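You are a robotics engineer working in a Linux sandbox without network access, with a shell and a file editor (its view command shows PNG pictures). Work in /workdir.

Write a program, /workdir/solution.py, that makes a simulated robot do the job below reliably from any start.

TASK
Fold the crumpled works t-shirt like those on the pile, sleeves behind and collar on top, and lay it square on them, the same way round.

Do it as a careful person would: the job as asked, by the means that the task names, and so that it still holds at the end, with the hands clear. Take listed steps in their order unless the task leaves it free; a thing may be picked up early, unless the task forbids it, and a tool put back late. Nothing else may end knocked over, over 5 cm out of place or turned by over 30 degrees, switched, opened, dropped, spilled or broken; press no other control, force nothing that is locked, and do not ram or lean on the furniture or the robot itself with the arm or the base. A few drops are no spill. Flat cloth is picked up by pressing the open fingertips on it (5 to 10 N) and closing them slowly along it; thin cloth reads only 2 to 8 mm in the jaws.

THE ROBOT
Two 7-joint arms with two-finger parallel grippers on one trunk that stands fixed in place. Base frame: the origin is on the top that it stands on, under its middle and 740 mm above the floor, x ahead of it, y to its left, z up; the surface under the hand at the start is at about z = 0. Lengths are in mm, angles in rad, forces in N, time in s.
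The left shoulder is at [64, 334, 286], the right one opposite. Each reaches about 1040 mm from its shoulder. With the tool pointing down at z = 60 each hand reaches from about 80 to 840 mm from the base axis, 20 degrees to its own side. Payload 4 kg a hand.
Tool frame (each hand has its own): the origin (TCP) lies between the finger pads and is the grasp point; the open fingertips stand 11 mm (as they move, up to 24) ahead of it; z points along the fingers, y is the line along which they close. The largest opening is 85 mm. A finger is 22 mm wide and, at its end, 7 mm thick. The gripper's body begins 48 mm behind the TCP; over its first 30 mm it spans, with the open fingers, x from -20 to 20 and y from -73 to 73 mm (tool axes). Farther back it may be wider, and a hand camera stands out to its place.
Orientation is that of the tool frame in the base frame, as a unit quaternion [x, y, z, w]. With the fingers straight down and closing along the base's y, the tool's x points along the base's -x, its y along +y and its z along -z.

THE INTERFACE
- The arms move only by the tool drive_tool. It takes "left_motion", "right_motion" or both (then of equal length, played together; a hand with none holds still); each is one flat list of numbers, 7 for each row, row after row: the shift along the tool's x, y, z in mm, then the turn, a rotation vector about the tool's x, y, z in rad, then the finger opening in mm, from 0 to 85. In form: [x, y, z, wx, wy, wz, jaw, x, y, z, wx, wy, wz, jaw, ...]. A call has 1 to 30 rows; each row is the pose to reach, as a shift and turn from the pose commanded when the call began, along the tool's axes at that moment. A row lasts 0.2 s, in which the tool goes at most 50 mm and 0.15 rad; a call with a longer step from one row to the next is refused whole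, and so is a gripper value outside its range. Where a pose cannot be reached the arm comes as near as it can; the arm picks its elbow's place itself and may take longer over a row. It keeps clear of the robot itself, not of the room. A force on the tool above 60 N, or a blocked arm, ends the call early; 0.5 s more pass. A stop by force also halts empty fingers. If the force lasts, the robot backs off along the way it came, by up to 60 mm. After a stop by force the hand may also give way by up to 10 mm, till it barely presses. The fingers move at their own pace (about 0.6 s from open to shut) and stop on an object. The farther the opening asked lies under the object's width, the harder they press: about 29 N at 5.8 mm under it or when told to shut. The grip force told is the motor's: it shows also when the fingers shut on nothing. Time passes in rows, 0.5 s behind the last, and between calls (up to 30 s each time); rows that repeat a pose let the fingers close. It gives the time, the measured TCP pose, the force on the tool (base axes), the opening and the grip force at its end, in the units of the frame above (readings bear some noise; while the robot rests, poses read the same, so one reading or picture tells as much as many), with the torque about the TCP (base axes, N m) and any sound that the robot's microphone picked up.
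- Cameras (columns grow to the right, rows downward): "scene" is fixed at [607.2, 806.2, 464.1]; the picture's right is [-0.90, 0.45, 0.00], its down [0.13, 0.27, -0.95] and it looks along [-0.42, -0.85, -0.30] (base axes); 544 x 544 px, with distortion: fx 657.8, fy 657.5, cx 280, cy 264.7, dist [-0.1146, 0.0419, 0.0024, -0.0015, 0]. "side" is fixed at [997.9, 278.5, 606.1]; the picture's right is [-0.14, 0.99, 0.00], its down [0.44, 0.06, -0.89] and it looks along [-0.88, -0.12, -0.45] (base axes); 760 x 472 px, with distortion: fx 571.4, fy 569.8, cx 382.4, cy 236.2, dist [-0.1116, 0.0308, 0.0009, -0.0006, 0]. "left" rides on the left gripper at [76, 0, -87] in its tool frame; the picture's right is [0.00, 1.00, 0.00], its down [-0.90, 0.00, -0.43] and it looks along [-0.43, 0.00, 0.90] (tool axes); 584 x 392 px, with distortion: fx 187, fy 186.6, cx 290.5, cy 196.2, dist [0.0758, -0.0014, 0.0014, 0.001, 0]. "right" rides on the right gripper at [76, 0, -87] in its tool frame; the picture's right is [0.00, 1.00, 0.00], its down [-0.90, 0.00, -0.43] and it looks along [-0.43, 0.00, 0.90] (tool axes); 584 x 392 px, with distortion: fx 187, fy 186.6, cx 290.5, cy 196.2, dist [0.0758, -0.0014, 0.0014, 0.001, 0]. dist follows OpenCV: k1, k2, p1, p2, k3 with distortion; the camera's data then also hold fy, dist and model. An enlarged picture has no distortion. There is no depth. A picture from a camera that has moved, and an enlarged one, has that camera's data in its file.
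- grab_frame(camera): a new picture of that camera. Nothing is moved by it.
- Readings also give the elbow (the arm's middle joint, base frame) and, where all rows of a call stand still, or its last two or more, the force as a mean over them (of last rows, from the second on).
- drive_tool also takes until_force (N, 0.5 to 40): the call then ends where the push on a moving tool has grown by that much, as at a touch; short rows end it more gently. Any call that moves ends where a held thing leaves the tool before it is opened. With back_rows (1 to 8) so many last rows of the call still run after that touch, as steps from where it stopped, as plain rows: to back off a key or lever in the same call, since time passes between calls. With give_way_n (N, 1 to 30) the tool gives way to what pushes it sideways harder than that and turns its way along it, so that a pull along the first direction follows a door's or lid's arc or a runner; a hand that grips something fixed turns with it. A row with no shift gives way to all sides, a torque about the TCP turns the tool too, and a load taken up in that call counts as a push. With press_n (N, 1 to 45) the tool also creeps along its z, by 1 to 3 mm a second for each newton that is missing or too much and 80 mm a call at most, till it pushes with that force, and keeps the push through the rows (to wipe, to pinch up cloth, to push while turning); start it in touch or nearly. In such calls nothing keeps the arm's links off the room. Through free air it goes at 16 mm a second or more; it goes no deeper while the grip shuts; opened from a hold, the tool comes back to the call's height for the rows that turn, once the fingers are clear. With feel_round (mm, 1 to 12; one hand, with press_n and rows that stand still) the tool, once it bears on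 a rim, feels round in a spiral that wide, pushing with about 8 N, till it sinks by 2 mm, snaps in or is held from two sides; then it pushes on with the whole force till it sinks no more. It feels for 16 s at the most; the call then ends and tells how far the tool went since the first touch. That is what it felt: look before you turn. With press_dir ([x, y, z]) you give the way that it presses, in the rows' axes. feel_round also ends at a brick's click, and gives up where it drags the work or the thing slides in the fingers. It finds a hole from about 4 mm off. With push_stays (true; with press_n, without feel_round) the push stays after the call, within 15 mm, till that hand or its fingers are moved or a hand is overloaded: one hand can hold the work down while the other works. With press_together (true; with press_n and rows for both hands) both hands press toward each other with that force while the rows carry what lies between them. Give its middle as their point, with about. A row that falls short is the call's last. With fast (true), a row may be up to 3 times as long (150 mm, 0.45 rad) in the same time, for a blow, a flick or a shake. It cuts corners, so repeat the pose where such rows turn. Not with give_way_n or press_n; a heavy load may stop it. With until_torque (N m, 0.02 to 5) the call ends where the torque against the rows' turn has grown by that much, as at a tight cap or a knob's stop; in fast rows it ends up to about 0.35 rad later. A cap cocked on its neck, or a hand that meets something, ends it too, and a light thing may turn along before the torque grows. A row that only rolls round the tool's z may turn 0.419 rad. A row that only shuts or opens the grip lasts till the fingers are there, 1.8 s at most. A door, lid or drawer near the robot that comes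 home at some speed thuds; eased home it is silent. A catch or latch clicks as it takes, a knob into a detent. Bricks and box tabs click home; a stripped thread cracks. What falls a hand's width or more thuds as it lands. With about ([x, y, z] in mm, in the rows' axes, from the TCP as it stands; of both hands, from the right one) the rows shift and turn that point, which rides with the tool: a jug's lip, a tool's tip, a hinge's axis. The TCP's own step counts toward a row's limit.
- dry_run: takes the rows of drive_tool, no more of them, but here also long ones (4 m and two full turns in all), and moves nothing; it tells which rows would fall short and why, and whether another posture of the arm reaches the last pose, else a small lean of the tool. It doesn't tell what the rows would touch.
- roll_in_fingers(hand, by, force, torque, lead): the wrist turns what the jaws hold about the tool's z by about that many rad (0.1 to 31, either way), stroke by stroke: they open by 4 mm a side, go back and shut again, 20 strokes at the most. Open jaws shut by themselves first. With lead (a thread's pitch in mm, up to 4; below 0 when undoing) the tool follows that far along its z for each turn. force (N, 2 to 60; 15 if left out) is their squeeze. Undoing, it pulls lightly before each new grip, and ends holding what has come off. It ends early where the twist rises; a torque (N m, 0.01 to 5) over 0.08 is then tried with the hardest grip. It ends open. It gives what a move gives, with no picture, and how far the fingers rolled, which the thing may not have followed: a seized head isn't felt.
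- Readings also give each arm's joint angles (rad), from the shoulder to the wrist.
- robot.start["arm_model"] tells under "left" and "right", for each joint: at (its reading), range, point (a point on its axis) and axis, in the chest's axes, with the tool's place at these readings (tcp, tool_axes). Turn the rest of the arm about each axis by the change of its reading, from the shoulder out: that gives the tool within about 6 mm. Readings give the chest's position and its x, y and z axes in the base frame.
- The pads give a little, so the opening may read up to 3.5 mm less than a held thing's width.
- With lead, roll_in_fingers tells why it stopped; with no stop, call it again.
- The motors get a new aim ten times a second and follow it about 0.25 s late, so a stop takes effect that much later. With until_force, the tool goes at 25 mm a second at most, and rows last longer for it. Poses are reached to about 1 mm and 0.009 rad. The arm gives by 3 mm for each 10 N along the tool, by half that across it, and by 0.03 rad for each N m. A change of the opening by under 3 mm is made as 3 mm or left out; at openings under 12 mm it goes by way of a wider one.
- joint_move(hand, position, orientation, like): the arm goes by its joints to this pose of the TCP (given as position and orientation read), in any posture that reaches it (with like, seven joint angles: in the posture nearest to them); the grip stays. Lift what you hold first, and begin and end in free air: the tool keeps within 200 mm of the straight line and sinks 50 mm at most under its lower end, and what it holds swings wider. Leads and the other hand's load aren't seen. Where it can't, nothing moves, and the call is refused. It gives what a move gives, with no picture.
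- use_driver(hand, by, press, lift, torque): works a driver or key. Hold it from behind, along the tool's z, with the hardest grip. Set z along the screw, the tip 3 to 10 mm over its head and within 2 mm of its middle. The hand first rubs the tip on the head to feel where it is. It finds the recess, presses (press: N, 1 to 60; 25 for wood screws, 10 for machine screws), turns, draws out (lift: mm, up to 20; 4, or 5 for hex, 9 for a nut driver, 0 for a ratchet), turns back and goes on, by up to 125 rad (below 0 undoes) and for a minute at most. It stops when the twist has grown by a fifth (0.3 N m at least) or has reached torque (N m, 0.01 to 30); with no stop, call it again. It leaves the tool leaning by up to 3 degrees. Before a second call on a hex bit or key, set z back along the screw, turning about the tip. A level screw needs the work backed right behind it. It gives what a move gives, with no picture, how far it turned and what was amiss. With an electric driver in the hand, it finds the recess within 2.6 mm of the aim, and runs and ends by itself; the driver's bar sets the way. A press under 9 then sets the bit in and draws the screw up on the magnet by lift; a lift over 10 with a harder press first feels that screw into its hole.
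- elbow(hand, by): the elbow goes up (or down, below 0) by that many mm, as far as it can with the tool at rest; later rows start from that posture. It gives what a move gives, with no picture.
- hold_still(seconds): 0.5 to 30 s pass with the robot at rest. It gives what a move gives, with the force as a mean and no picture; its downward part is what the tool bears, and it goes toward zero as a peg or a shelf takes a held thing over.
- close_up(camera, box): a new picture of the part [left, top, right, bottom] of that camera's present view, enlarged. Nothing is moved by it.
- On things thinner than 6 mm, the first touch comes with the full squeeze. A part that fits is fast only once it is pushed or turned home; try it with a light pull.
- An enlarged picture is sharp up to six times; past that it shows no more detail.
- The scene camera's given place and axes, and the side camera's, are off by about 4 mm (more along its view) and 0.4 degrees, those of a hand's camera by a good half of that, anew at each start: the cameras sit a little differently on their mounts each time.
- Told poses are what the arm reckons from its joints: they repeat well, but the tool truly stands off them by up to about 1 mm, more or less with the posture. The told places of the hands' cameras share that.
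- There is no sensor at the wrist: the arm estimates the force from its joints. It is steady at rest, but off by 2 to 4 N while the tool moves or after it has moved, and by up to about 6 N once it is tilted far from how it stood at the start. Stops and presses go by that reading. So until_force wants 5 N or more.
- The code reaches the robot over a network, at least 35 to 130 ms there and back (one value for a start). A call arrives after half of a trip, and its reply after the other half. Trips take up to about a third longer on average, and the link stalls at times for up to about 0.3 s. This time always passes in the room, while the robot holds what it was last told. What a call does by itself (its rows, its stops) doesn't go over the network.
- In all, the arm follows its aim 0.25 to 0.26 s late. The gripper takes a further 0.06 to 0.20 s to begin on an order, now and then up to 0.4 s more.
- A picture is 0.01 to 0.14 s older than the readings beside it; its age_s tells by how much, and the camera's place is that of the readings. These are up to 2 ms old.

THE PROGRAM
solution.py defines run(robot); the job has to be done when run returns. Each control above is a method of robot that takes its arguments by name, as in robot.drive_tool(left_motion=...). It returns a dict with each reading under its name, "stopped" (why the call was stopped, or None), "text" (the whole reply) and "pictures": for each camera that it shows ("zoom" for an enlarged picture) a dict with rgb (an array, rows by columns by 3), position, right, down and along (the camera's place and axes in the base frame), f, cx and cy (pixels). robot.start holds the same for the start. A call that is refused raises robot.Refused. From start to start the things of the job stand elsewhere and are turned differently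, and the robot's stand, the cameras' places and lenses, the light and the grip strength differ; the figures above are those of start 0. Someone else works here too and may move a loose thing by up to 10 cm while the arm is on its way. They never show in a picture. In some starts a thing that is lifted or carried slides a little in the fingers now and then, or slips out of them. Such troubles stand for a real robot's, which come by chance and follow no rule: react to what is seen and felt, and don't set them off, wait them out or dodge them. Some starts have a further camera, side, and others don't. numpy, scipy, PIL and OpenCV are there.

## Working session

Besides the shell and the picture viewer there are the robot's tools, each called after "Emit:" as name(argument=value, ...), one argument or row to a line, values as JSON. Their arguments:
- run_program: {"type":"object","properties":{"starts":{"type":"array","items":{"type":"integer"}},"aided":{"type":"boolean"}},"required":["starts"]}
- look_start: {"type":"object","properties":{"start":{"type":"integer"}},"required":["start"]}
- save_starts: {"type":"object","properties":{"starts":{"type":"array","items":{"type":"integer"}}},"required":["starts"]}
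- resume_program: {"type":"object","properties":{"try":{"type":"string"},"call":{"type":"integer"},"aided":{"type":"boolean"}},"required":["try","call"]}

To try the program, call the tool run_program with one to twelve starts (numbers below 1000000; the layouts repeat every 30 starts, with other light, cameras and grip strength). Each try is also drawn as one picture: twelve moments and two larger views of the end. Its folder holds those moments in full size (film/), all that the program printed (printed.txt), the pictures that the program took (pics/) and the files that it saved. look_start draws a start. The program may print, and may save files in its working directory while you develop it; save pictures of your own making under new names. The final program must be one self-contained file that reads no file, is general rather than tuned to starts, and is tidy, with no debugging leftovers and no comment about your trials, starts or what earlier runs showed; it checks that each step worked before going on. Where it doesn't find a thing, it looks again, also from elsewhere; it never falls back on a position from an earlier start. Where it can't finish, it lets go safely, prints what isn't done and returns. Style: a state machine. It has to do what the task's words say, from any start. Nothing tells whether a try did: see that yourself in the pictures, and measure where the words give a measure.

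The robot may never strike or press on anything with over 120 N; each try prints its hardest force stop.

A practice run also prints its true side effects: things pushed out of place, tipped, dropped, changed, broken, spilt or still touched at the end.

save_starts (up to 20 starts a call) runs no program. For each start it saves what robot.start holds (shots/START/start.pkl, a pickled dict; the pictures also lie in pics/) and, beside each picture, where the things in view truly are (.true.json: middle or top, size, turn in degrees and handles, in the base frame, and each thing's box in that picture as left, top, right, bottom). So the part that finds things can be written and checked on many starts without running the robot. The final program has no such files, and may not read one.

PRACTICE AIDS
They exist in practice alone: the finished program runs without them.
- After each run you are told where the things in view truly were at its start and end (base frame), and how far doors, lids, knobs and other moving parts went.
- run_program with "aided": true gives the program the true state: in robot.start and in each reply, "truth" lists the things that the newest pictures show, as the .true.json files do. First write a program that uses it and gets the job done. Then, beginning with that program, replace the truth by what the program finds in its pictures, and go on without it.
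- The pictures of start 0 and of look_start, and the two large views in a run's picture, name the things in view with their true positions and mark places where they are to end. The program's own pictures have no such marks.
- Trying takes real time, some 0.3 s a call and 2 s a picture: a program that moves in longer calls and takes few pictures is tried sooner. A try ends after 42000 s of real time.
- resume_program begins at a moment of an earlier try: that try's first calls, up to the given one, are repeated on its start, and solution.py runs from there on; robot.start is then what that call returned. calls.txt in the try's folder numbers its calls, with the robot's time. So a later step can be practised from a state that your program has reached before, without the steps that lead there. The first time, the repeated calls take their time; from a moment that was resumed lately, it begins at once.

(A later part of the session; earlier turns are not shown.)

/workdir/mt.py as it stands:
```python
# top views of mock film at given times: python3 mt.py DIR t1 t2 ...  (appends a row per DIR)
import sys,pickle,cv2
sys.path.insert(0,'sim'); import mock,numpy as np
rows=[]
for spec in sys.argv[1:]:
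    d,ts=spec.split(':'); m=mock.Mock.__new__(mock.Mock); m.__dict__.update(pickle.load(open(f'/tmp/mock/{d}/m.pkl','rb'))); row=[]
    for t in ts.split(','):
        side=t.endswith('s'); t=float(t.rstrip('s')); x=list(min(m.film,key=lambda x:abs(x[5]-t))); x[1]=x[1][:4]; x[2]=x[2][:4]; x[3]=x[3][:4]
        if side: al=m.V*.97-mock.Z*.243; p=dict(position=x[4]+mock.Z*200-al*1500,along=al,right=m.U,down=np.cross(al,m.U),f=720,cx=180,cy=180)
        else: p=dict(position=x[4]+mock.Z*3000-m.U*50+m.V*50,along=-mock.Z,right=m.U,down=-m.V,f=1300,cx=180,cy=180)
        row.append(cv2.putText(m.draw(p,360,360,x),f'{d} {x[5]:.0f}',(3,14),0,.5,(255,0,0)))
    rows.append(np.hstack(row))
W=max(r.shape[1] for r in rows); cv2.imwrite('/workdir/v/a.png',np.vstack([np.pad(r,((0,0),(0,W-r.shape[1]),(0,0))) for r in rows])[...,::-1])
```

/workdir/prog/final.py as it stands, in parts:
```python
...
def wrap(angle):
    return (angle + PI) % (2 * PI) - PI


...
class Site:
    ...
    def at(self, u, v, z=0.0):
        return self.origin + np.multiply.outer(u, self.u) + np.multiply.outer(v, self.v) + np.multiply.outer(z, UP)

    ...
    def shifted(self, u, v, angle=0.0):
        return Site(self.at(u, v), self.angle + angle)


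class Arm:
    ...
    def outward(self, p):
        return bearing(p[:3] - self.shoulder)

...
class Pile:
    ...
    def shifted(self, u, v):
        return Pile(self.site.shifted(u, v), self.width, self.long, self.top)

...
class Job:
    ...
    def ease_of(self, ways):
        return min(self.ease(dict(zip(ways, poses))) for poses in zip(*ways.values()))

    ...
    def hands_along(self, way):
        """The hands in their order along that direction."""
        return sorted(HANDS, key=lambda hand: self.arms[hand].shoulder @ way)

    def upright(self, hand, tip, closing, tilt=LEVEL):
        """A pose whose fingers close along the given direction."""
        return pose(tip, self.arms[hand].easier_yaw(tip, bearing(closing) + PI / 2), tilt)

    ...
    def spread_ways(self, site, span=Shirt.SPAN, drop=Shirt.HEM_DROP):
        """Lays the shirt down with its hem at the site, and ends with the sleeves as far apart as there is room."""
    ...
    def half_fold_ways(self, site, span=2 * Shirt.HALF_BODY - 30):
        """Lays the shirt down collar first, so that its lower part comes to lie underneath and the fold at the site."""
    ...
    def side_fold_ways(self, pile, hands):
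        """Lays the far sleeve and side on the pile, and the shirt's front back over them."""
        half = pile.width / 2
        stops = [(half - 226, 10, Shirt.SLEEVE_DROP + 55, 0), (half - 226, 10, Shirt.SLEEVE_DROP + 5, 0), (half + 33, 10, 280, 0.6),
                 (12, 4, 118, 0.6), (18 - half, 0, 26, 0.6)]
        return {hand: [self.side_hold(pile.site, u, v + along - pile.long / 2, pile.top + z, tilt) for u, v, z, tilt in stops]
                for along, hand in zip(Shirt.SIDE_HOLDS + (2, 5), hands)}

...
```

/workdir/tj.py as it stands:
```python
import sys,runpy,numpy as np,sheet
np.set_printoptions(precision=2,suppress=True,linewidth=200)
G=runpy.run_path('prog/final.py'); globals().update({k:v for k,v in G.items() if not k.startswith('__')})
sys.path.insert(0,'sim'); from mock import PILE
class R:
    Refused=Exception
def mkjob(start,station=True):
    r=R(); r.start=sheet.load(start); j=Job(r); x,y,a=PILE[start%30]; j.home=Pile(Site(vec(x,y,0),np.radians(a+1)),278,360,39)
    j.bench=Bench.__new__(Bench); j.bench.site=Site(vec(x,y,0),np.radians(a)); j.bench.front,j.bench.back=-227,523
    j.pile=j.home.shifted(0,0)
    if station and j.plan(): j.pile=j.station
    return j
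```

```bash
cd /workdir && grep -v 'HELD\|outmost\|best_spot' /tmp/m16_0.txt | sed -n '/== spread/,/== inspect/p' | cut -c1-210; python3 mt.py 16_0:149,160,168,184,190,194,204 14_0:147,165,177,188,194,198,210
```

```text
== spread t=138.3 span=694.0 drop=485.0 at=-115.0 holding=['left', 'right'] pile=Pile([ 557.8  -360.71],316.0,288x368,39)
   #75 drive 14  t=141.9 real=201 | l [183, -250, 564] w4.8 F[5, -2, -1] q[1.1, 0.5, -0.8, 0.6, 0.5, 1.7, -0.8] | r [682, -732, 564] w3.9 F[-5, 5, 0] q[-0.4, 0.5, 0.5, 0.6, -0.3, 1.2, -0.1]
   #76 elbow 0 {'hand': 'left', 'by': 25.093182113146668} t=144.1 real=205 | l [183, -250, 564] w4.8 F[4, -3, -2] q[1.3, 0.4, -0.1, 0.6, 0.1, 1.6, -0.6] elbow [109.0, 176.0, 674.0] ideal [ 93. 173. 675.]
   #77 drive 19  t=148.5 real=215 | l [501, 81, 75] w4.8 F[2, -2, -1] q[1.1, 0.9, 0.2, 1.7, 0.8, 1.0, -0.7] | r [1001, -401, 75] w3.9 F[-5, 4, 0] q[-0.3, 1.5, -0.2, 0.4, -1.0, 0.8, 0.2]
   #78 drive 1  t=149.8 real=217 | l [501, 81, 75] w50.0 F[0, -1, 0] q[1.1, 0.9, 0.2, 1.7, 0.8, 1.0, -0.7] | r [1001, -401, 75] w50.0 F[1, 0, 2] q[-0.3, 1.5, -0.2, 0.4, -1.0, 0.8, 0.2]
== fold_across t=149.8 span=694.0 drop=485.0 at=-115.0 holding=[] pile=Pile([ 557.8  -360.71],316.0,288x368,39)
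   #79 drive 11  t=152.7 real=224 | l [413, -180, 290] w85.0 F[-1, 0, -1] q[0.9, 0.8, -0.1, 0.6, 0.1, 1.7, -0.2] | r [687, -444, 290] w85.0 F[-1, 0, -1] q[-0.1, 0.8, 0.4, 0.6, -0.3, 1.7, -0.5]
   #80 pic left [[290.0, -324.0, 2.0], [556.0, -611.0, 13.0], [1007.0, -394.0, 3.0], [532.0, 71.0, 38.0]] [757.0, -157.0, 2.0] 0 58.574588775634766 [558.0, -361.0, 29.0] -44
   #81 pic right [[290.0, -324.0, 1.0], [556.0, -611.0, 13.0], [1007.0, -394.0, 3.0], [534.0, 68.0, 40.0]] [757.0, -157.0, 1.0] 0 58.58017349243164 [558.0, -361.0, 29.0] -44
  find_seams((View, View), Site([ 439.06 -483.76],316.0)) -> ([ 508.62 -100.62    0.  ], [ 803.99 -364.82    0.  ])
   #82 drive 8  t=155.1 real=230 | l [508, -101, 11] w50.0 F[0, 0, 0] q[0.7, 1.0, -0.1, 1.1, 0.1, 1.0, -0.1] | r [803, -365, 11] w50.0 F[1, -1, 1] q[0.0, 1.3, 0.4, 0.4, -0.4, 1.4, -0.6]
   #83 drive 6 {'press_n': 7} t=156.9 real=234 | l [508, -101, -2] w50.0 F[1, 0, 1] q[0.7, 1.0, -0.1, 1.1, 0.1, 1.0, -0.1] | r [804, -365, 0] w50.0 F[0, -1, 6] q[0.0, 1.4, 0.4, 0.4, -0.4, 1.4, -0.6]
   #84 drive 3 {'press_n': 7} t=159.1 real=240 | l [508, -101, 2] w4.2 F[1, 0, 7] q[0.7, 1.0, -0.1, 1.1, 0.1, 1.0, -0.1] | r [804, -365, 3] w3.9 F[1, 0, 6] q[0.0, 1.3, 0.4, 0.4, -0.4, 1.4, -0.6]
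  pinch({left: [ 508.62 -100.62    0.      5.52    0.      0.      0.  ], right: [ 803.99 -364.82    0.      5.52    0.      0.      0.  ]}, 50) -> True
   #85 drive 11  t=161.9 real=246 | l [468, 32, 419] w4.2 F[2, 0, -1] q[1.0, 0.5, 0.0, 0.9, 0.5, 1.8, -0.1] | r [753, -242, 419] w3.9 F[-1, 1, -1] q[0.0, 0.7, 0.2, 0.6, -0.5, 1.5, -0.7]
   #86 drive 2 {'until_force': 6} t=163.7 real=250 | l [447, 54, 419] w4.2 F[4, -4, -1] q[1.0, 0.4, 0.0, 1.0, 0.5, 1.8, -0.1] | r [774, -263, 419] w3.9 F[-4, 5, -1] q[-0.0, 0.7, 0.2, 0.6, -0.6, 1.5, -0.7]
  stretch(455.0) -> 455.1
   #87 drive 14  t=167.2 real=259 | l [162, -242, 19] w4.2 F[8, -5, 0] q[1.3, 0.9, -0.2, 1.3, 0.2, 0.9, -0.7] | r [490, -558, 53] w3.9 F[-2, 7, 0] q[-0.3, 0.7, 0.3, 1.7, -0.3, 0.8, -0.0]
   #88 drive 1  t=168.4 real=263 | l [162, -243, 18] w40.0 F[1, 0, 0] q[1.3, 0.9, -0.2, 1.3, 0.2, 0.9, -0.7] | r [489, -558, 52] w40.0 F[-1, 0, 1] q[-0.3, 0.7, 0.3, 1.7, -0.3, 0.8, -0.0]
== fold_sides t=168.4 span=694.0 drop=485.0 at=-115.0 holding=[] pile=Pile([ 557.8  -360.71],316.0,288x368,39)
   #89 drive 16  t=172.2 real=274 | l [361, -161, 440] w85.0 F[0, -1, -1] q[0.9, 0.6, -0.5, 0.6, 0.3, 1.8, 1.2] | r [426, -464, 330] w85.0 F[0, 0, 0] q[-0.1, 0.2, 0.3, 1.5, -0.0, 1.5, 0.4]
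   #90 elbow 0 {'hand': 'left', 'by': 21.852699202444455} t=174.4 real=281 | l [362, -160, 440] w85.0 F[-1, 0, -1] q[1.0, 0.6, -0.1, 0.6, 0.1, 1.8, 1.3] elbow [189.0, 146.0, 641.0] ideal [178. 138. 642.]
   #91 pic left [[360.0, 1.0, 2.0], [717.0, -251.0, 23.0], [603.0, -437.0, 41.0], [216.0, -126.0, 31.0]] [540.0, -216.0, 48.0] 0 100.9377212524414 [558.0, -361.0, 29.0] -44
  find(View, Site([ 439.01 -282.2 ],316.0), surface) -> Site([ 423.05 -339.06],316.0)
  find_side_fold(View, Site([ 325.12 -400.21],316.0)) -> (-116.1, -4.0)
   #92 drive 23  t=180.0 real=297 | l [406, -150, 250] w85.0 F[-1, 1, -1] q[1.1, 0.7, 0.5, 0.9, -0.3, 1.5, -1.6] | r [254, -307, 250] w85.0 F[-1, 0, -1] q[0.1, -0.2, -0.0, 2.2, -0.0, 1.2, 0.7]
   #93 drive 7  t=182.0 real=304 | l [405, -150, 10] w50.0 F[1, 0, -1] q[1.2, 1.0, 0.4, 1.3, -0.4, 1.0, -1.5] | r [254, -306, 11] w50.0 F[-1, 0, 1] q[0.1, 0.6, -0.0, 2.4, 0.0, 0.4, 0.7]
   #94 drive 6 {'press_n': 7} t=183.8 real=309 | l [405, -150, -2] w50.0 F[0, -1, 2] q[1.2, 1.0, 0.4, 1.3, -0.4, 1.0, -1.5] | r [252, -307, 4] w50.0 F[1, 0, 12] q[0.1, 0.6, -0.0, 2.4, 0.0, 0.4, 0.7]
   #95 drive 3 {'press_n': 7} t=186.0 real=315 | l [405, -150, 2] w5.1 F[0, 0, 7] q[1.2, 1.0, 0.4, 1.3, -0.4, 1.0, -1.5] | r [253, -306, 5] w5.7 F[0, 1, 3] q[0.1, 0.6, -0.0, 2.4, 0.0, 0.4, 0.7]
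  pinch({right: [ 254.08 -306.64    0.      0.8     0.     -0.      0.  ], left: [ 405.47 -149.77    0.      0.8     0.     -0.      0.  ]}, 50) -> True
   #96 drive 18  t=190.2 real=326 | l [548, -252, 582] w5.1 F[-2, -3, 0] q[1.1, 0.5, 0.5, 0.6, -0.4, 1.1, -1.5] | r [395, -412, 583] w5.7 F[2, 2, -1] q[-0.0, -0.1, 0.2, 1.0, 0.0, 1.8, 1.0]
   #97 drive 28  t=196.5 real=343 | l [509, -230, 65] w5.1 F[1, -2, -2] q[1.1, 0.9, 0.3, 1.5, -0.6, 0.2, -1.3] | r [357, -388, 65] w5.7 F[1, 0, 1] q[0.5, 0.4, 0.4, 2.4, 0.7, 0.3, -0.0]
   #98 drive 1  t=197.6 real=346 | l [509, -230, 65] w28.0 F[1, -1, 0] q[1.1, 0.9, 0.3, 1.5, -0.6, 0.2, -1.3] | r [356, -388, 65] w28.0 F[0, -1, 0] q[0.5, 0.4, 0.4, 2.4, 0.7, 0.3, -0.0]
   #99 drive 3  t=198.9 real=350 | l [489, -210, 106] w28.0 F[0, 1, 1] q[1.2, 0.7, 0.4, 1.6, -0.6, 0.2, -1.3] | r [351, -371, 111] w28.0 F[1, 2, 0] q[0.5, 0.3, 0.3, 2.4, 0.6, 0.6, 0.1]
== inspect t=198.9 span=694.0 drop=485.0 at=-115.0 holding=[] pile=Pile([ 557.8  -360.71],316.0,288x368,39)
```

View /workdir/v/a.png

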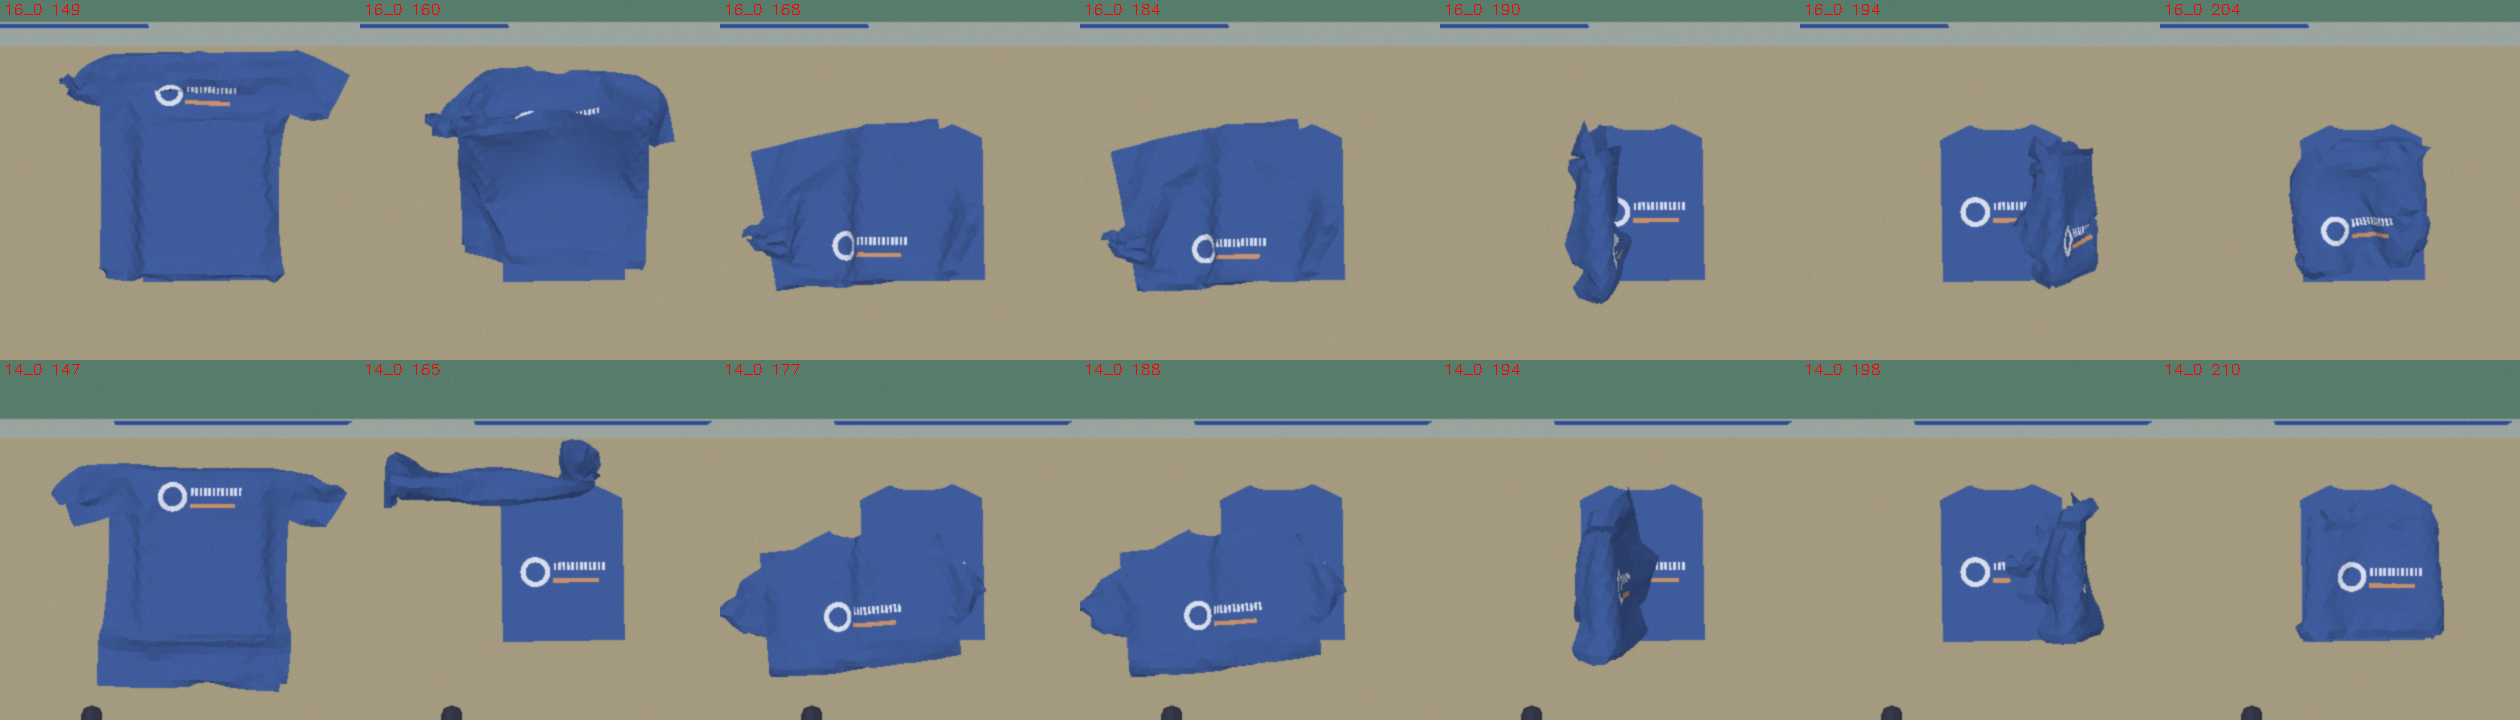

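```bash
cd /workdir && grep -v 'HELD\|outmost\|best_spot' /tmp/m14_0.txt | sed -n '/== spread/,/== inspect/p' | cut -c1-230; echo; grep -v 'outmost\|best_spot\|text:' runs/014_start44/log.txt | sed -n '/== fold_across/,/== fold_sides/p' | cut -c1-230
```

```text
== spread t=131.8 span=710.3 drop=495.0 at=None holding=['left', 'right'] pile=Pile([ 413.24 -248.13],271.1,288x368,39)
   #72 drive 20  t=136.5 real=195 | l [137, 102, 574] w4.8 F[0, -6, -1] q[0.2, -0.4, -0.4, 1.2, -0.4, 2.0, 0.8] | r [150, -608, 573] w3.6 F[-1, 6, 0] q[-0.4, -0.3, 0.5, 1.1, 0.3, 1.9, -0.6]
   #73 elbow 0 {'hand': 'left', 'by': 24.133147373542215} t=138.7 real=199 | l [137, 102, 574] w4.8 F[-1, -6, -1] q[0.3, -0.3, -0.3, 1.2, -0.3, 1.9, 0.7] elbow [-75.0, 381.0, 681.0] ideal [ 21. 448. 688.]
   #74 elbow 0 {'hand': 'right', 'by': 20.62035742584135} t=140.9 real=203 | r [150, -608, 573] w3.6 F[-1, 6, 0] q[-0.7, -0.2, 0.3, 1.1, 0.1, 1.9, -0.4] elbow [-10.0, -277.0, 697.0] ideal [  36. -256.  700.]
   #75 drive 19  t=145.6 real=212 | l [596, 110, 75] w4.8 F[0, -4, 1] q[0.5, 0.7, -0.2, 2.1, 2.1, 0.7, -1.1] | r [610, -599, 76] w3.6 F[-2, 3, 2] q[-0.9, 0.8, -0.2, 2.0, -2.0, 0.4, 1.2]
   #76 drive 1  t=147.0 real=215 | l [596, 110, 75] w50.0 F[0, 0, 0] q[0.5, 0.7, -0.2, 2.1, 2.1, 0.7, -1.1] | r [610, -599, 75] w50.0 F[1, 0, 1] q[-0.9, 0.8, -0.2, 2.0, -2.0, 0.4, 1.2]
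== fold_across t=147.0 span=710.3 drop=495.0 at=None holding=[] pile=Pile([ 413.24 -248.13],271.1,288x368,39)
   #77 drive 10  t=150.2 real=219 | l [350, -19, 290] w85.0 F[-1, 0, 1] q[0.5, 0.4, -0.5, 1.4, 0.2, 1.4, 0.5] | r [356, -400, 290] w85.0 F[0, -1, 0] q[-0.4, 0.0, -0.2, 1.8, -0.0, 1.3, -1.3]
   #78 elbow 0 {'hand': 'left', 'by': 21.20814281013645} t=152.4 real=219 | l [349, -19, 290] w85.0 F[0, -1, -1] q[0.8, 0.4, -0.1, 1.4, 0.0, 1.4, 0.6] elbow [165.0, 229.0, 681.0] ideal [152. 219. 681.]
   #79 pic left [[129.0, -5.0, 2.0], [131.0, -421.0, 2.0], [570.0, -559.0, 14.0], [573.0, 100.0, 11.0]] [557.0, -254.0, 38.0] 0 53.39846420288086 [413.0, -248.0, 29.0] -89
   #80 pic right [[129.0, -5.0, 2.0], [131.0, -421.0, 2.0], [570.0, -559.0, 14.0], [573.0, 100.0, 11.0]] [557.0, -254.0, 38.0] 0 53.39846420288086 [413.0, -248.0, 29.0] -89
  find_seams((View, View), Site([ 153.28 -252.98],271.1)) -> ([427.54 -49.83   0.  ], [ 418.63 -430.06    0.  ])
   #81 drive 8  t=154.9 real=221 | l [427, -50, 10] w50.0 F[1, 0, 0] q[0.8, 0.8, -0.1, 1.5, 0.1, 0.8, 0.7] | r [419, -430, 11] w50.0 F[1, 0, -1] q[-0.4, 0.6, -0.1, 2.1, 0.2, 0.4, -1.4]
   #82 drive 6 {'press_n': 7} t=156.7 real=226 | l [427, -50, -2] w50.0 F[0, 0, 2] q[0.8, 0.9, -0.1, 1.5, 0.1, 0.7, 0.7] | r [419, -430, -2] w50.0 F[-1, -1, 1] q[-0.3, 0.7, -0.1, 2.1, 0.2, 0.4, -1.4]
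   #83 drive 3 {'press_n': 7} t=158.9 real=231 | l [427, -50, 2] w3.9 F[-1, 0, 6] q[0.8, 0.9, -0.1, 1.5, 0.1, 0.7, 0.7] | r [419, -430, 2] w3.6 F[-1, 2, 7] q[-0.4, 0.6, -0.1, 2.1, 0.2, 0.4, -1.4]
  pinch({left: [427.54 -49.83   0.     4.73   0.     0.     0.  ], right: [ 418.63 -430.06    0.      4.73    0.      0.      0.  ]}, 50) -> True
   #84 drive 29  t=165.3 real=245 | l [578, 85, 419] w3.9 F[-1, -2, 0] q[0.6, 0.3, 0.0, 1.2, 0.3, 1.2, 0.9] | r [585, -295, 419] w3.6 F[0, 2, 0] q[-0.5, 0.2, -0.7, 1.4, 0.2, 1.1, 1.4]
   #85 drive 2 {'until_force': 6} t=167.4 real=249 | l [577, 122, 419] w3.9 F[0, -5, -1] q[0.6, 0.2, 0.0, 1.3, 0.3, 1.2, 1.0] | r [585, -332, 419] w3.6 F[0, 5, -1] q[-0.5, 0.2, -0.6, 1.4, 0.1, 1.1, 1.5]
  stretch(455.0) -> 454.7
   #86 drive 30  t=174.1 real=262 | l [355, 119, 182] w3.9 F[1, -7, 0] q[0.7, 0.1, -0.1, 2.1, 0.3, 0.8, 0.6] | r [363, -337, 182] w3.6 F[0, -2, 0] q[-0.3, -0.0, -0.3, 2.3, -0.0, 0.7, -1.5]
   #87 drive 6  t=175.9 real=267 | l [166, 115, 18] w3.9 F[1, -4, 0] q[1.0, 0.5, -0.1, 2.4, 0.2, 0.3, 0.2] | r [175, -340, 18] w3.6 F[2, 5, 0] q[-0.2, 0.7, -0.2, 2.4, 0.2, 0.6, -1.7]
   #88 drive 1  t=177.2 real=272 | l [166, 115, 17] w40.0 F[1, -1, 0] q[1.0, 0.5, -0.1, 2.4, 0.2, 0.3, 0.2] | r [174, -340, 18] w40.0 F[0, -1, 0] q[-0.2, 0.7, -0.2, 2.4, 0.2, 0.6, -1.7]
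== fold_sides t=177.2 span=710.3 drop=495.0 at=None holding=[] pile=Pile([ 413.24 -248.13],271.1,288x368,39)
   #89 drive 16  t=181.0 real=278 | l [290, -52, 440] w85.0 F[2, 0, 0] q[1.0, 0.3, -0.1, 0.9, 0.0, 1.8, -1.1] | r [426, -464, 330] w85.0 F[-1, 0, 0] q[-0.7, 0.2, -0.4, 1.5, 0.1, 1.5, 0.3]
   #90 pic left [[435.0, 127.0, 2.0], [477.0, -290.0, 60.0], [368.0, -386.0, 38.0], [302.0, 216.0, 3.0]] [477.0, -105.0, 43.0] 0 100.7315444946289 [413.0, -248.0, 29.0] -89
  find(View, Site([ 334.69 -109.57],271.1), surface) -> Site([ 315.07 -115.13],274.5)
  find_side_fold(View, Site([ 170.67 -112.63],271.1)) -> (-138.9, -18.0)
   #91 drive 12  t=184.4 real=280 | l [390, 31, 251] w85.0 F[0, 2, 0] q[0.7, 0.4, -0.0, 1.5, 0.0, 1.3, -0.8] | r [172, 25, 250] w85.0 F[0, 0, 0] q[0.4, 0.4, -1.1, 1.7, 0.4, 1.3, -1.6]
   #92 drive 6  t=186.3 real=283 | l [390, 30, 10] w50.0 F[1, 1, 0] q[0.7, 0.7, -0.0, 1.9, 0.0, 0.6, -0.8] | r [171, 27, 10] w50.0 F[0, 0, -1] q[0.8, 0.7, -0.7, 2.1, 0.8, 0.6, -2.0]
   #93 drive 6 {'press_n': 7} t=188.1 real=289 | l [390, 30, -2] w50.0 F[0, 1, 4] q[0.7, 0.7, -0.0, 1.9, 0.0, 0.6, -0.8] | r [171, 27, -2] w50.0 F[0, 0, 2] q[0.8, 0.8, -0.6, 2.1, 0.9, 0.6, -2.1]
   #94 drive 3 {'press_n': 7} t=190.2 real=296 | l [390, 30, 2] w5.4 F[-1, 0, 6] q[0.7, 0.7, -0.0, 1.9, 0.0, 0.6, -0.8] | r [171, 27, 2] w5.7 F[0, 0, 6] q[0.8, 0.8, -0.7, 2.1, 0.9, 0.6, -2.1]
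  pinch({right: [172.08  26.33   0.     0.02   0.    -0.     0.  ], left: [390.04  30.39   0.     0.02   0.    -0.     0.  ]}, 50) -> True
   #95 drive 18  t=194.6 real=307 | l [483, -165, 582] w5.4 F[-2, -1, 0] q[0.8, 0.4, -0.0, 0.6, 0.0, 1.4, -0.9] | r [262, -169, 582] w5.7 F[3, 1, 0] q[-0.3, -0.3, -0.4, 1.2, -0.4, 1.9, -0.2]
   #96 drive 28  t=200.8 real=324 | l [472, -121, 65] w5.4 F[0, -3, 0] q[0.2, 0.8, -0.5, 1.7, -0.3, 0.3, -0.3] | r [251, -126, 65] w5.7 F[2, -1, 0] q[0.6, 0.9, -0.8, 1.9, 0.7, 1.4, -1.8]
   #97 drive 1  t=202.0 real=328 | l [472, -120, 65] w28.0 F[0, 0, 0] q[0.2, 0.8, -0.5, 1.7, -0.3, 0.3, -0.3] | r [251, -125, 65] w28.0 F[1, 0, 0] q[0.6, 0.9, -0.8, 1.9, 0.7, 1.4, -1.8]
   #98 drive 3  t=203.2 real=331 | l [471, -92, 106] w28.0 F[0, 0, -1] q[0.2, 0.8, -0.5, 1.7, -0.3, 0.4, -0.3] | r [250, -98, 106] w28.0 F[-1, 0, 0] q[0.6, 0.9, -0.9, 1.8, 0.7, 1.5, -1.8]
== inspect t=203.2 span=710.3 drop=495.0 at=None holding=[] pile=Pile([ 413.24 -248.13],271.1,288x368,39)

== fold_across t=292.2 span=694.4 drop=490.0 at=int64 holding=[] pile=Pile([ 421.15 -256.4 ],271.3,282x363,39)
   #154 drive 9  t=296.0 real=11981 | l [357, -26, 288] w84.8 F[0, 1, -2] q[0.3, 0.5, -1.0, 1.3, 0.5, 1.5, 0.3] | r [368, -407, 291] w85.2 F[-1, 0, 1] q[-0.5, 0.0, -0.3, 1.8, 0.0, 1.3, -1.3]
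   #155 joint 0 {'hand': 'left'} t=299.9 real=11992 | l [357, -26, 288] w84.8 F[0, 0, -1] q[0.9, 0.4, -0.0, 1.4, 0.0, 1.4, 0.7]
   REFUSED joint_move it found no way there; nothing moved
   #156 drive 1  t=301.5 real=11996 | r [367, -408, 291] w85.2 F[-1, -1, 1] q[-0.5, 0.0, -0.3, 1.8, 0.0, 1.3, -1.3]
   #157 pic left [[155.0, -28.0, 9.0], [154.0, -457.0, 2.0], [628.0, -559.0, 10.0], [615.0, 94.0, 1.0]] [527.0, -240.0, 41.0] 0.69 67.0 [443.0, -226.0, 29.0] -89.0
   #158 pic right [[155.0, -28.0, 9.0], [154.0, -457.0, 2.0], [628.0, -559.0, 10.0], [615.0, 94.0, 1.0]] [527.0, -240.0, 41.0] 0.69 67.0 [443.0, -226.0, 29.0] -89.0
  TRUTH {'s': {'name': 'works t-shirt', 'centre': [472.0, -234.0, 26.0], 'corners': [[628.0, 85.0, 9.0], [153.0, -19.0, 19.0], [150.0, -468.0, 8.0], [621.0, -574.0, 5.0]], 'top_z': 67.0, 'own_corners': [[155.0, -28.0, 9.0], [154.0
  find_seams((View, View), Site([ 161.22 -262.25],271.3)) -> ([479.19 -35.04   0.  ], [ 466.33 -441.43    0.  ])
   #159 drive 8  t=303.8 real=12015 | l [478, -36, 9] w50.0 F[-1, 2, -1] q[0.7, 0.9, -0.0, 1.4, 0.0, 0.8, 0.8] | r [466, -442, 11] w50.4 F[0, -2, 2] q[-0.4, 0.7, -0.2, 1.9, 0.2, 0.5, -1.5]
   #160 drive 6 {'press_n': 7} t=305.6 real=12069 | l [480, -37, -1] w50.8 F[0, 3, 8] q[0.7, 0.9, -0.0, 1.4, 0.0, 0.8, 0.8] | r [466, -442, 5] w50.4 F[1, -2, 4] q[-0.4, 0.7, -0.2, 1.9, 0.2, 0.5, -1.5]
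   #161 drive 3 {'press_n': 7} t=312.9 real=12593 | l [480, -38, 3] w4.8 F[-1, 3, 6] q[0.7, 0.9, -0.0, 1.4, 0.0, 0.8, 0.8] | r [467, -442, 3] w3.6 F[-2, 0, 7] q[-0.4, 0.7, -0.2, 1.9, 0.2, 0.5, -1.5]
  pinch({left: [479.19 -35.04   0.     4.73   0.     0.     0.  ], right: [ 466.33 -441.43    0.      4.73    0.      0.      0.  ]}, 50) -> True
   #162 drive 29  t=319.4 real=12839 | l [599, 89, 405] w4.4 F[0, 2, -4] q[0.6, 0.3, 0.0, 1.2, 0.3, 1.2, 0.9] | r [608, -313, 407] w3.6 F[0, 1, 0] q[-0.6, 0.3, -0.9, 1.4, 0.3, 1.1, 1.3]
   #163 pic side [[561.0, 66.0, 89.0], [639.0, -379.0, 106.0], [666.0, -303.0, 189.0], [651.0, 106.0, 185.0]] [609.0, -127.0, 79.0] 0.09 425.0 [443.0, -224.0, 29.0] -89.0
   #164 drive 2 {'until_force': 6} t=321.4 real=12896 | l [597, 108, 405] w4.0 F[0, -3, -4] q[0.6, 0.3, 0.0, 1.2, 0.3, 1.2, 1.0] | r [609, -331, 407] w3.6 F[0, 4, 1] q[-0.7, 0.3, -0.9, 1.4, 0.3, 1.1, 1.4]
      STOP stopped in row 2 (left hand): the force on the tool changed by as much as was asked; the commanded pose now lies on the row's line, as far along as the tool got
  stretch(455.0) -> 438.9
   #165 drive 30  t=328.2 real=13195 | l [382, 106, 178] w4.0 F[-2, 2, -3] q[0.7, 0.2, -0.1, 2.0, 0.3, 0.8, 0.6] | r [391, -341, 183] w3.2 F[0, 0, 0] q[-0.3, 0.0, -0.3, 2.2, -0.0, 0.7, -1.5]
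   #166 pic side [[543.0, 90.0, 2.0], [561.0, -335.0, 41.0], [518.0, -372.0, 31.0], [446.0, 171.0, 2.0]] [599.0, -107.0, 41.0] 0.34 196.0 [443.0, -224.0, 29.0] -89.0
   #167 drive 6  t=330.2 real=13291 | l [197, 99, 19] w4.0 F[0, 1, -1] q[0.9, 0.5, -0.1, 2.4, 0.2, 0.3, 0.3] | r [208, -341, 31] w3.2 F[0, 0, 0] q[-0.2, 0.6, -0.2, 2.4, 0.2, 0.6, -1.7]
   #168 drive 1  t=331.3 real=13327 | l [198, 99, 19] w40.0 F[0, 1, -1] q[0.9, 0.5, -0.1, 2.4, 0.2, 0.3, 0.3] | r [208, -341, 31] w40.0 F[-1, -1, 2] q[-0.2, 0.6, -0.2, 2.4, 0.2, 0.6, -1.7]
== fold_sides t=331.3 span=694.4 drop=490.0 at=int64 holding=[] pile=Pile([ 421.15 -256.4 ],271.3,282x363,39)
```

```bash
cd /workdir && grep -n "pic \|^== \|refit\|push_pile" runs/014_start44/log.txt | sed -E 's/\[\[.*\]\] \[[^]]*\] [0-9.]+ [0-9.]+//; s/span=.*pile=/ /' | awk '{k=$0; sub(/^[0-9]+: +#[0-9]+ pic [a-z]+/,"",k); if (k!=p) print; p=k}' | cut -c1-130 | head -90
```

```text
1:== survey t=0.0  None
3:   #2 pic scene  [177.0, -626.0, 29.0] -89.0
15:  refit(View, True) -> Pile([ 176.5 -628. ],271.3,280x360,38)
21:   #18 pic right  [177.0, -626.0, 29.0] -89.0
22:  refit(View, False) -> Pile([ 176.7 -628. ],271.3,278x358,39)
26:== pick_up t=47.1  Pile([ 176.7 -628. ],271.3,278x358,39)
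29:   #22 pic left  [177.0, -626.0, 29.0] -89.0
50:== place_pile t=61.1  Pile([ 176.7 -628. ],271.3,278x358,39)
53:   #32 pic side  [177.0, -626.0, 29.0] -89.0
57:  refit(View, False) -> Pile([ 176.91 -628.49],271.3,279x358,39)
59:   #37 pic side  [177.0, -626.0, 29.0] -89.0
61:   #39 pic side  [434.0, -595.0, 29.0] -88.0
64:   #42 pic side  [419.0, -595.0, 29.0] -88.0
66:  refit(View, False) -> Pile([ 389.23 -604.73],269.1,282x363,39)
68:   #45 pic side  [419.0, -595.0, 29.0] -88.0
70:   #47 pic side  [444.0, -244.0, 29.0] -88.0
73:   #50 pic side  [445.0, -258.0, 29.0] -89.0
75:  refit(View, False) -> Pile([ 423.73 -286.35],271.3,282x363,39)
77:   #53 pic side  [445.0, -258.0, 29.0] -89.0
81:   #57 pic side  [443.0, -226.0, 29.0] -89.0
83:  refit(View, False) -> Pile([ 421.15 -256.4 ],271.3,282x363,39)
84:  push_pile(Site([ 418.2  -247.47],271.3), 24) -> True
85:== take_lowest t=114.4  Pile([ 421.15 -256.4 ],271.3,282x363,39)
88:   #60 pic side  [443.0, -226.0, 29.0] -89.0
108:== examine t=144.1  Pile([ 421.15 -256.4 ],271.3,282x363,39)
109:   #75 pic scene  [443.0, -226.0, 29.0] -89.0
119:== drop_one_hold t=153.3  Pile([ 421.15 -256.4 ],271.3,282x363,39)
123:== take_lowest t=156.3  Pile([ 421.15 -256.4 ],271.3,282x363,39)
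126:   #84 pic side  [443.0, -226.0, 29.0] -89.0
148:== examine t=185.6  Pile([ 421.15 -256.4 ],271.3,282x363,39)
149:   #100 pic scene  [443.0, -226.0, 29.0] -89.0
160:== drop_one_hold t=199.1  Pile([ 421.15 -256.4 ],271.3,282x363,39)
163:   #108 pic side  [443.0, -226.0, 29.0] -89.0
165:== take_lowest t=204.2  Pile([ 421.15 -256.4 ],271.3,282x363,39)
168:   #111 pic side  [443.0, -226.0, 29.0] -89.0
187:== examine t=236.0  Pile([ 421.15 -256.4 ],271.3,282x363,39)
188:   #125 pic scene  [443.0, -226.0, 29.0] -89.0
198:== take_sleeve t=247.1  Pile([ 421.15 -256.4 ],271.3,282x363,39)
202:   #133 pic side  [443.0, -226.0, 29.0] -89.0
213:== examine t=264.9  Pile([ 421.15 -256.4 ],271.3,282x363,39)
214:   #141 pic scene  [443.0, -226.0, 29.0] -89.0
224:== spread t=276.3  Pile([ 421.15 -256.4 ],271.3,282x363,39)
226:   #148 pic side  [443.0, -226.0, 29.0] -89.0
232:== fold_across t=292.2  Pile([ 421.15 -256.4 ],271.3,282x363,39)
237:   #157 pic left  [443.0, -226.0, 29.0] -89.0
246:   #163 pic side  [443.0, -224.0, 29.0] -89.0
254:== fold_sides t=331.3  Pile([ 421.15 -256.4 ],271.3,282x363,39)
257:   #171 pic left  [443.0, -224.0, 29.0] -89.0
272:== inspect t=366.6  Pile([ 421.15 -256.4 ],271.3,282x363,39)
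275:   #184 pic left  [443.0, -224.0, 29.0] -89.0
280:== return_pile t=372.0  Pile([ 421.15 -256.4 ],271.3,282x363,39)
293:== finish t=390.6  Pile([ 421.15 -256.4 ],271.3,282x363,39)
```

```bash
cd /workdir && cat > t14.py <<'EOF'
from tj import *
for s in map(int,sys.argv[1:]):
    j=mkjob(s); site=j.pile.site; print(s)
    f=lambda w,h: (round(float(np.degrees(wrap(w[3]-site.angle)))), round(float(np.degrees(wrap(w[3]-j.arms[h].outward(w))))))
    hem=site.shifted(*j.hem_at)
    for name,ways in (('spread',j.spread_ways(hem)),('seam',{h:[j.upright(h,hem.at(u,290),site.v)] for h,u in zip(j.hands_along(site.u),(-205,205))}),('half',j.half_fold_ways(site.shifted(*j.fold_at))),('sides',j.side_fold_ways(j.pile,j.side_hands))):
        print('  ',name,{h:[f(w,h) for w in way] for h,way in ways.items()},'ease %.0f'%j.ease_of(ways))
EOF
python3 t14.py 7 1 10 14 16
```

```text
7
   spread {'right': [(0, 5), (0, 5), (0, -32), (0, -37)], 'left': [(0, 36), (0, 36), (0, 13), (0, 4)]} ease 26
   seam {'right': [(0, -23)], 'left': [(0, 20)]} ease 59
   half {'right': [(0, -40), (0, -40), (0, -33), (0, 7)], 'left': [(0, 15), (0, 15), (0, 25), (0, 54)]} ease 41
   sides {'right': [(-90, -89), (-90, -89), (-90, -90), (-90, -89), (-90, -89)], 'left': [(-90, -47), (-90, -47), (-90, -65), (-90, -55), (-90, -41)]} ease 73
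1
   spread {'right': [(0, 6), (0, 6), (0, -33), (0, -37)], 'left': [(0, 37), (0, 37), (0, 14), (0, 5)]} ease 28
   seam {'right': [(0, -23)], 'left': [(0, 21)]} ease 59
   half {'right': [(0, -39), (0, -38), (0, -32), (0, 7)], 'left': [(0, 15), (0, 15), (0, 25), (0, 53)]} ease 34
   sides {'right': [(-90, -89), (-90, -89), (-90, -89), (-90, -89), (-90, -88)], 'left': [(-90, -43), (-90, -43), (-90, -63), (-90, -52), (-90, -38)]} ease 73
10
   spread {'left': [(0, -5), (0, -5), (0, -46), (0, -54)], 'right': [(0, -6), (0, -6), (0, -44), (0, -52)]} ease 43
   seam {'left': [(0, -33)], 'right': [(0, -54)]} ease 59
   half {'left': [(0, -65), (0, -64), (0, -60), (0, -20)], 'right': [(-180, 90), (-180, 90), (-180, 90), (-180, 88)]} ease 27
   sides {'left': [(90, 76), (90, 76), (90, 80), (90, 78), (90, 76)], 'right': [(90, -6), (90, -6), (90, 29), (90, 9), (90, -11)]} ease 7
14
   spread {'left': [(0, -19), (0, -19), (0, -60), (0, -66)], 'right': [(0, -19), (0, -19), (0, -58), (0, -64)]} ease 46
   seam {'left': [(0, -45)], 'right': [(0, -72)]} ease 59
   half {'left': [(0, -67), (0, -67), (0, -63), (0, -30)], 'right': [(-180, 89), (-180, 89), (-180, 89), (-180, 87)]} ease 28
   sides {'right': [(90, -37), (90, -37), (90, 24), (90, -17), (90, -44)], 'left': [(90, 49), (90, 49), (90, 61), (90, 55), (90, 48)]} ease 67
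16
   spread {'left': [(0, 33), (0, 33), (0, -2), (0, -15)], 'right': [(0, -12), (0, -12), (0, -34), (0, -40)]} ease 32
   seam {'left': [(0, 2)], 'right': [(0, -38)]} ease 58
   half {'left': [(0, -9), (0, -8), (0, 0), (0, 34)], 'right': [(0, -51), (0, -51), (0, -47), (0, -18)]} ease 26
   sides {'right': [(90, 58), (90, 58), (90, 71), (90, 65), (90, 56)], 'left': [(90, 95), (90, 95), (90, 94), (90, 95), (90, 96)]} ease 64
```

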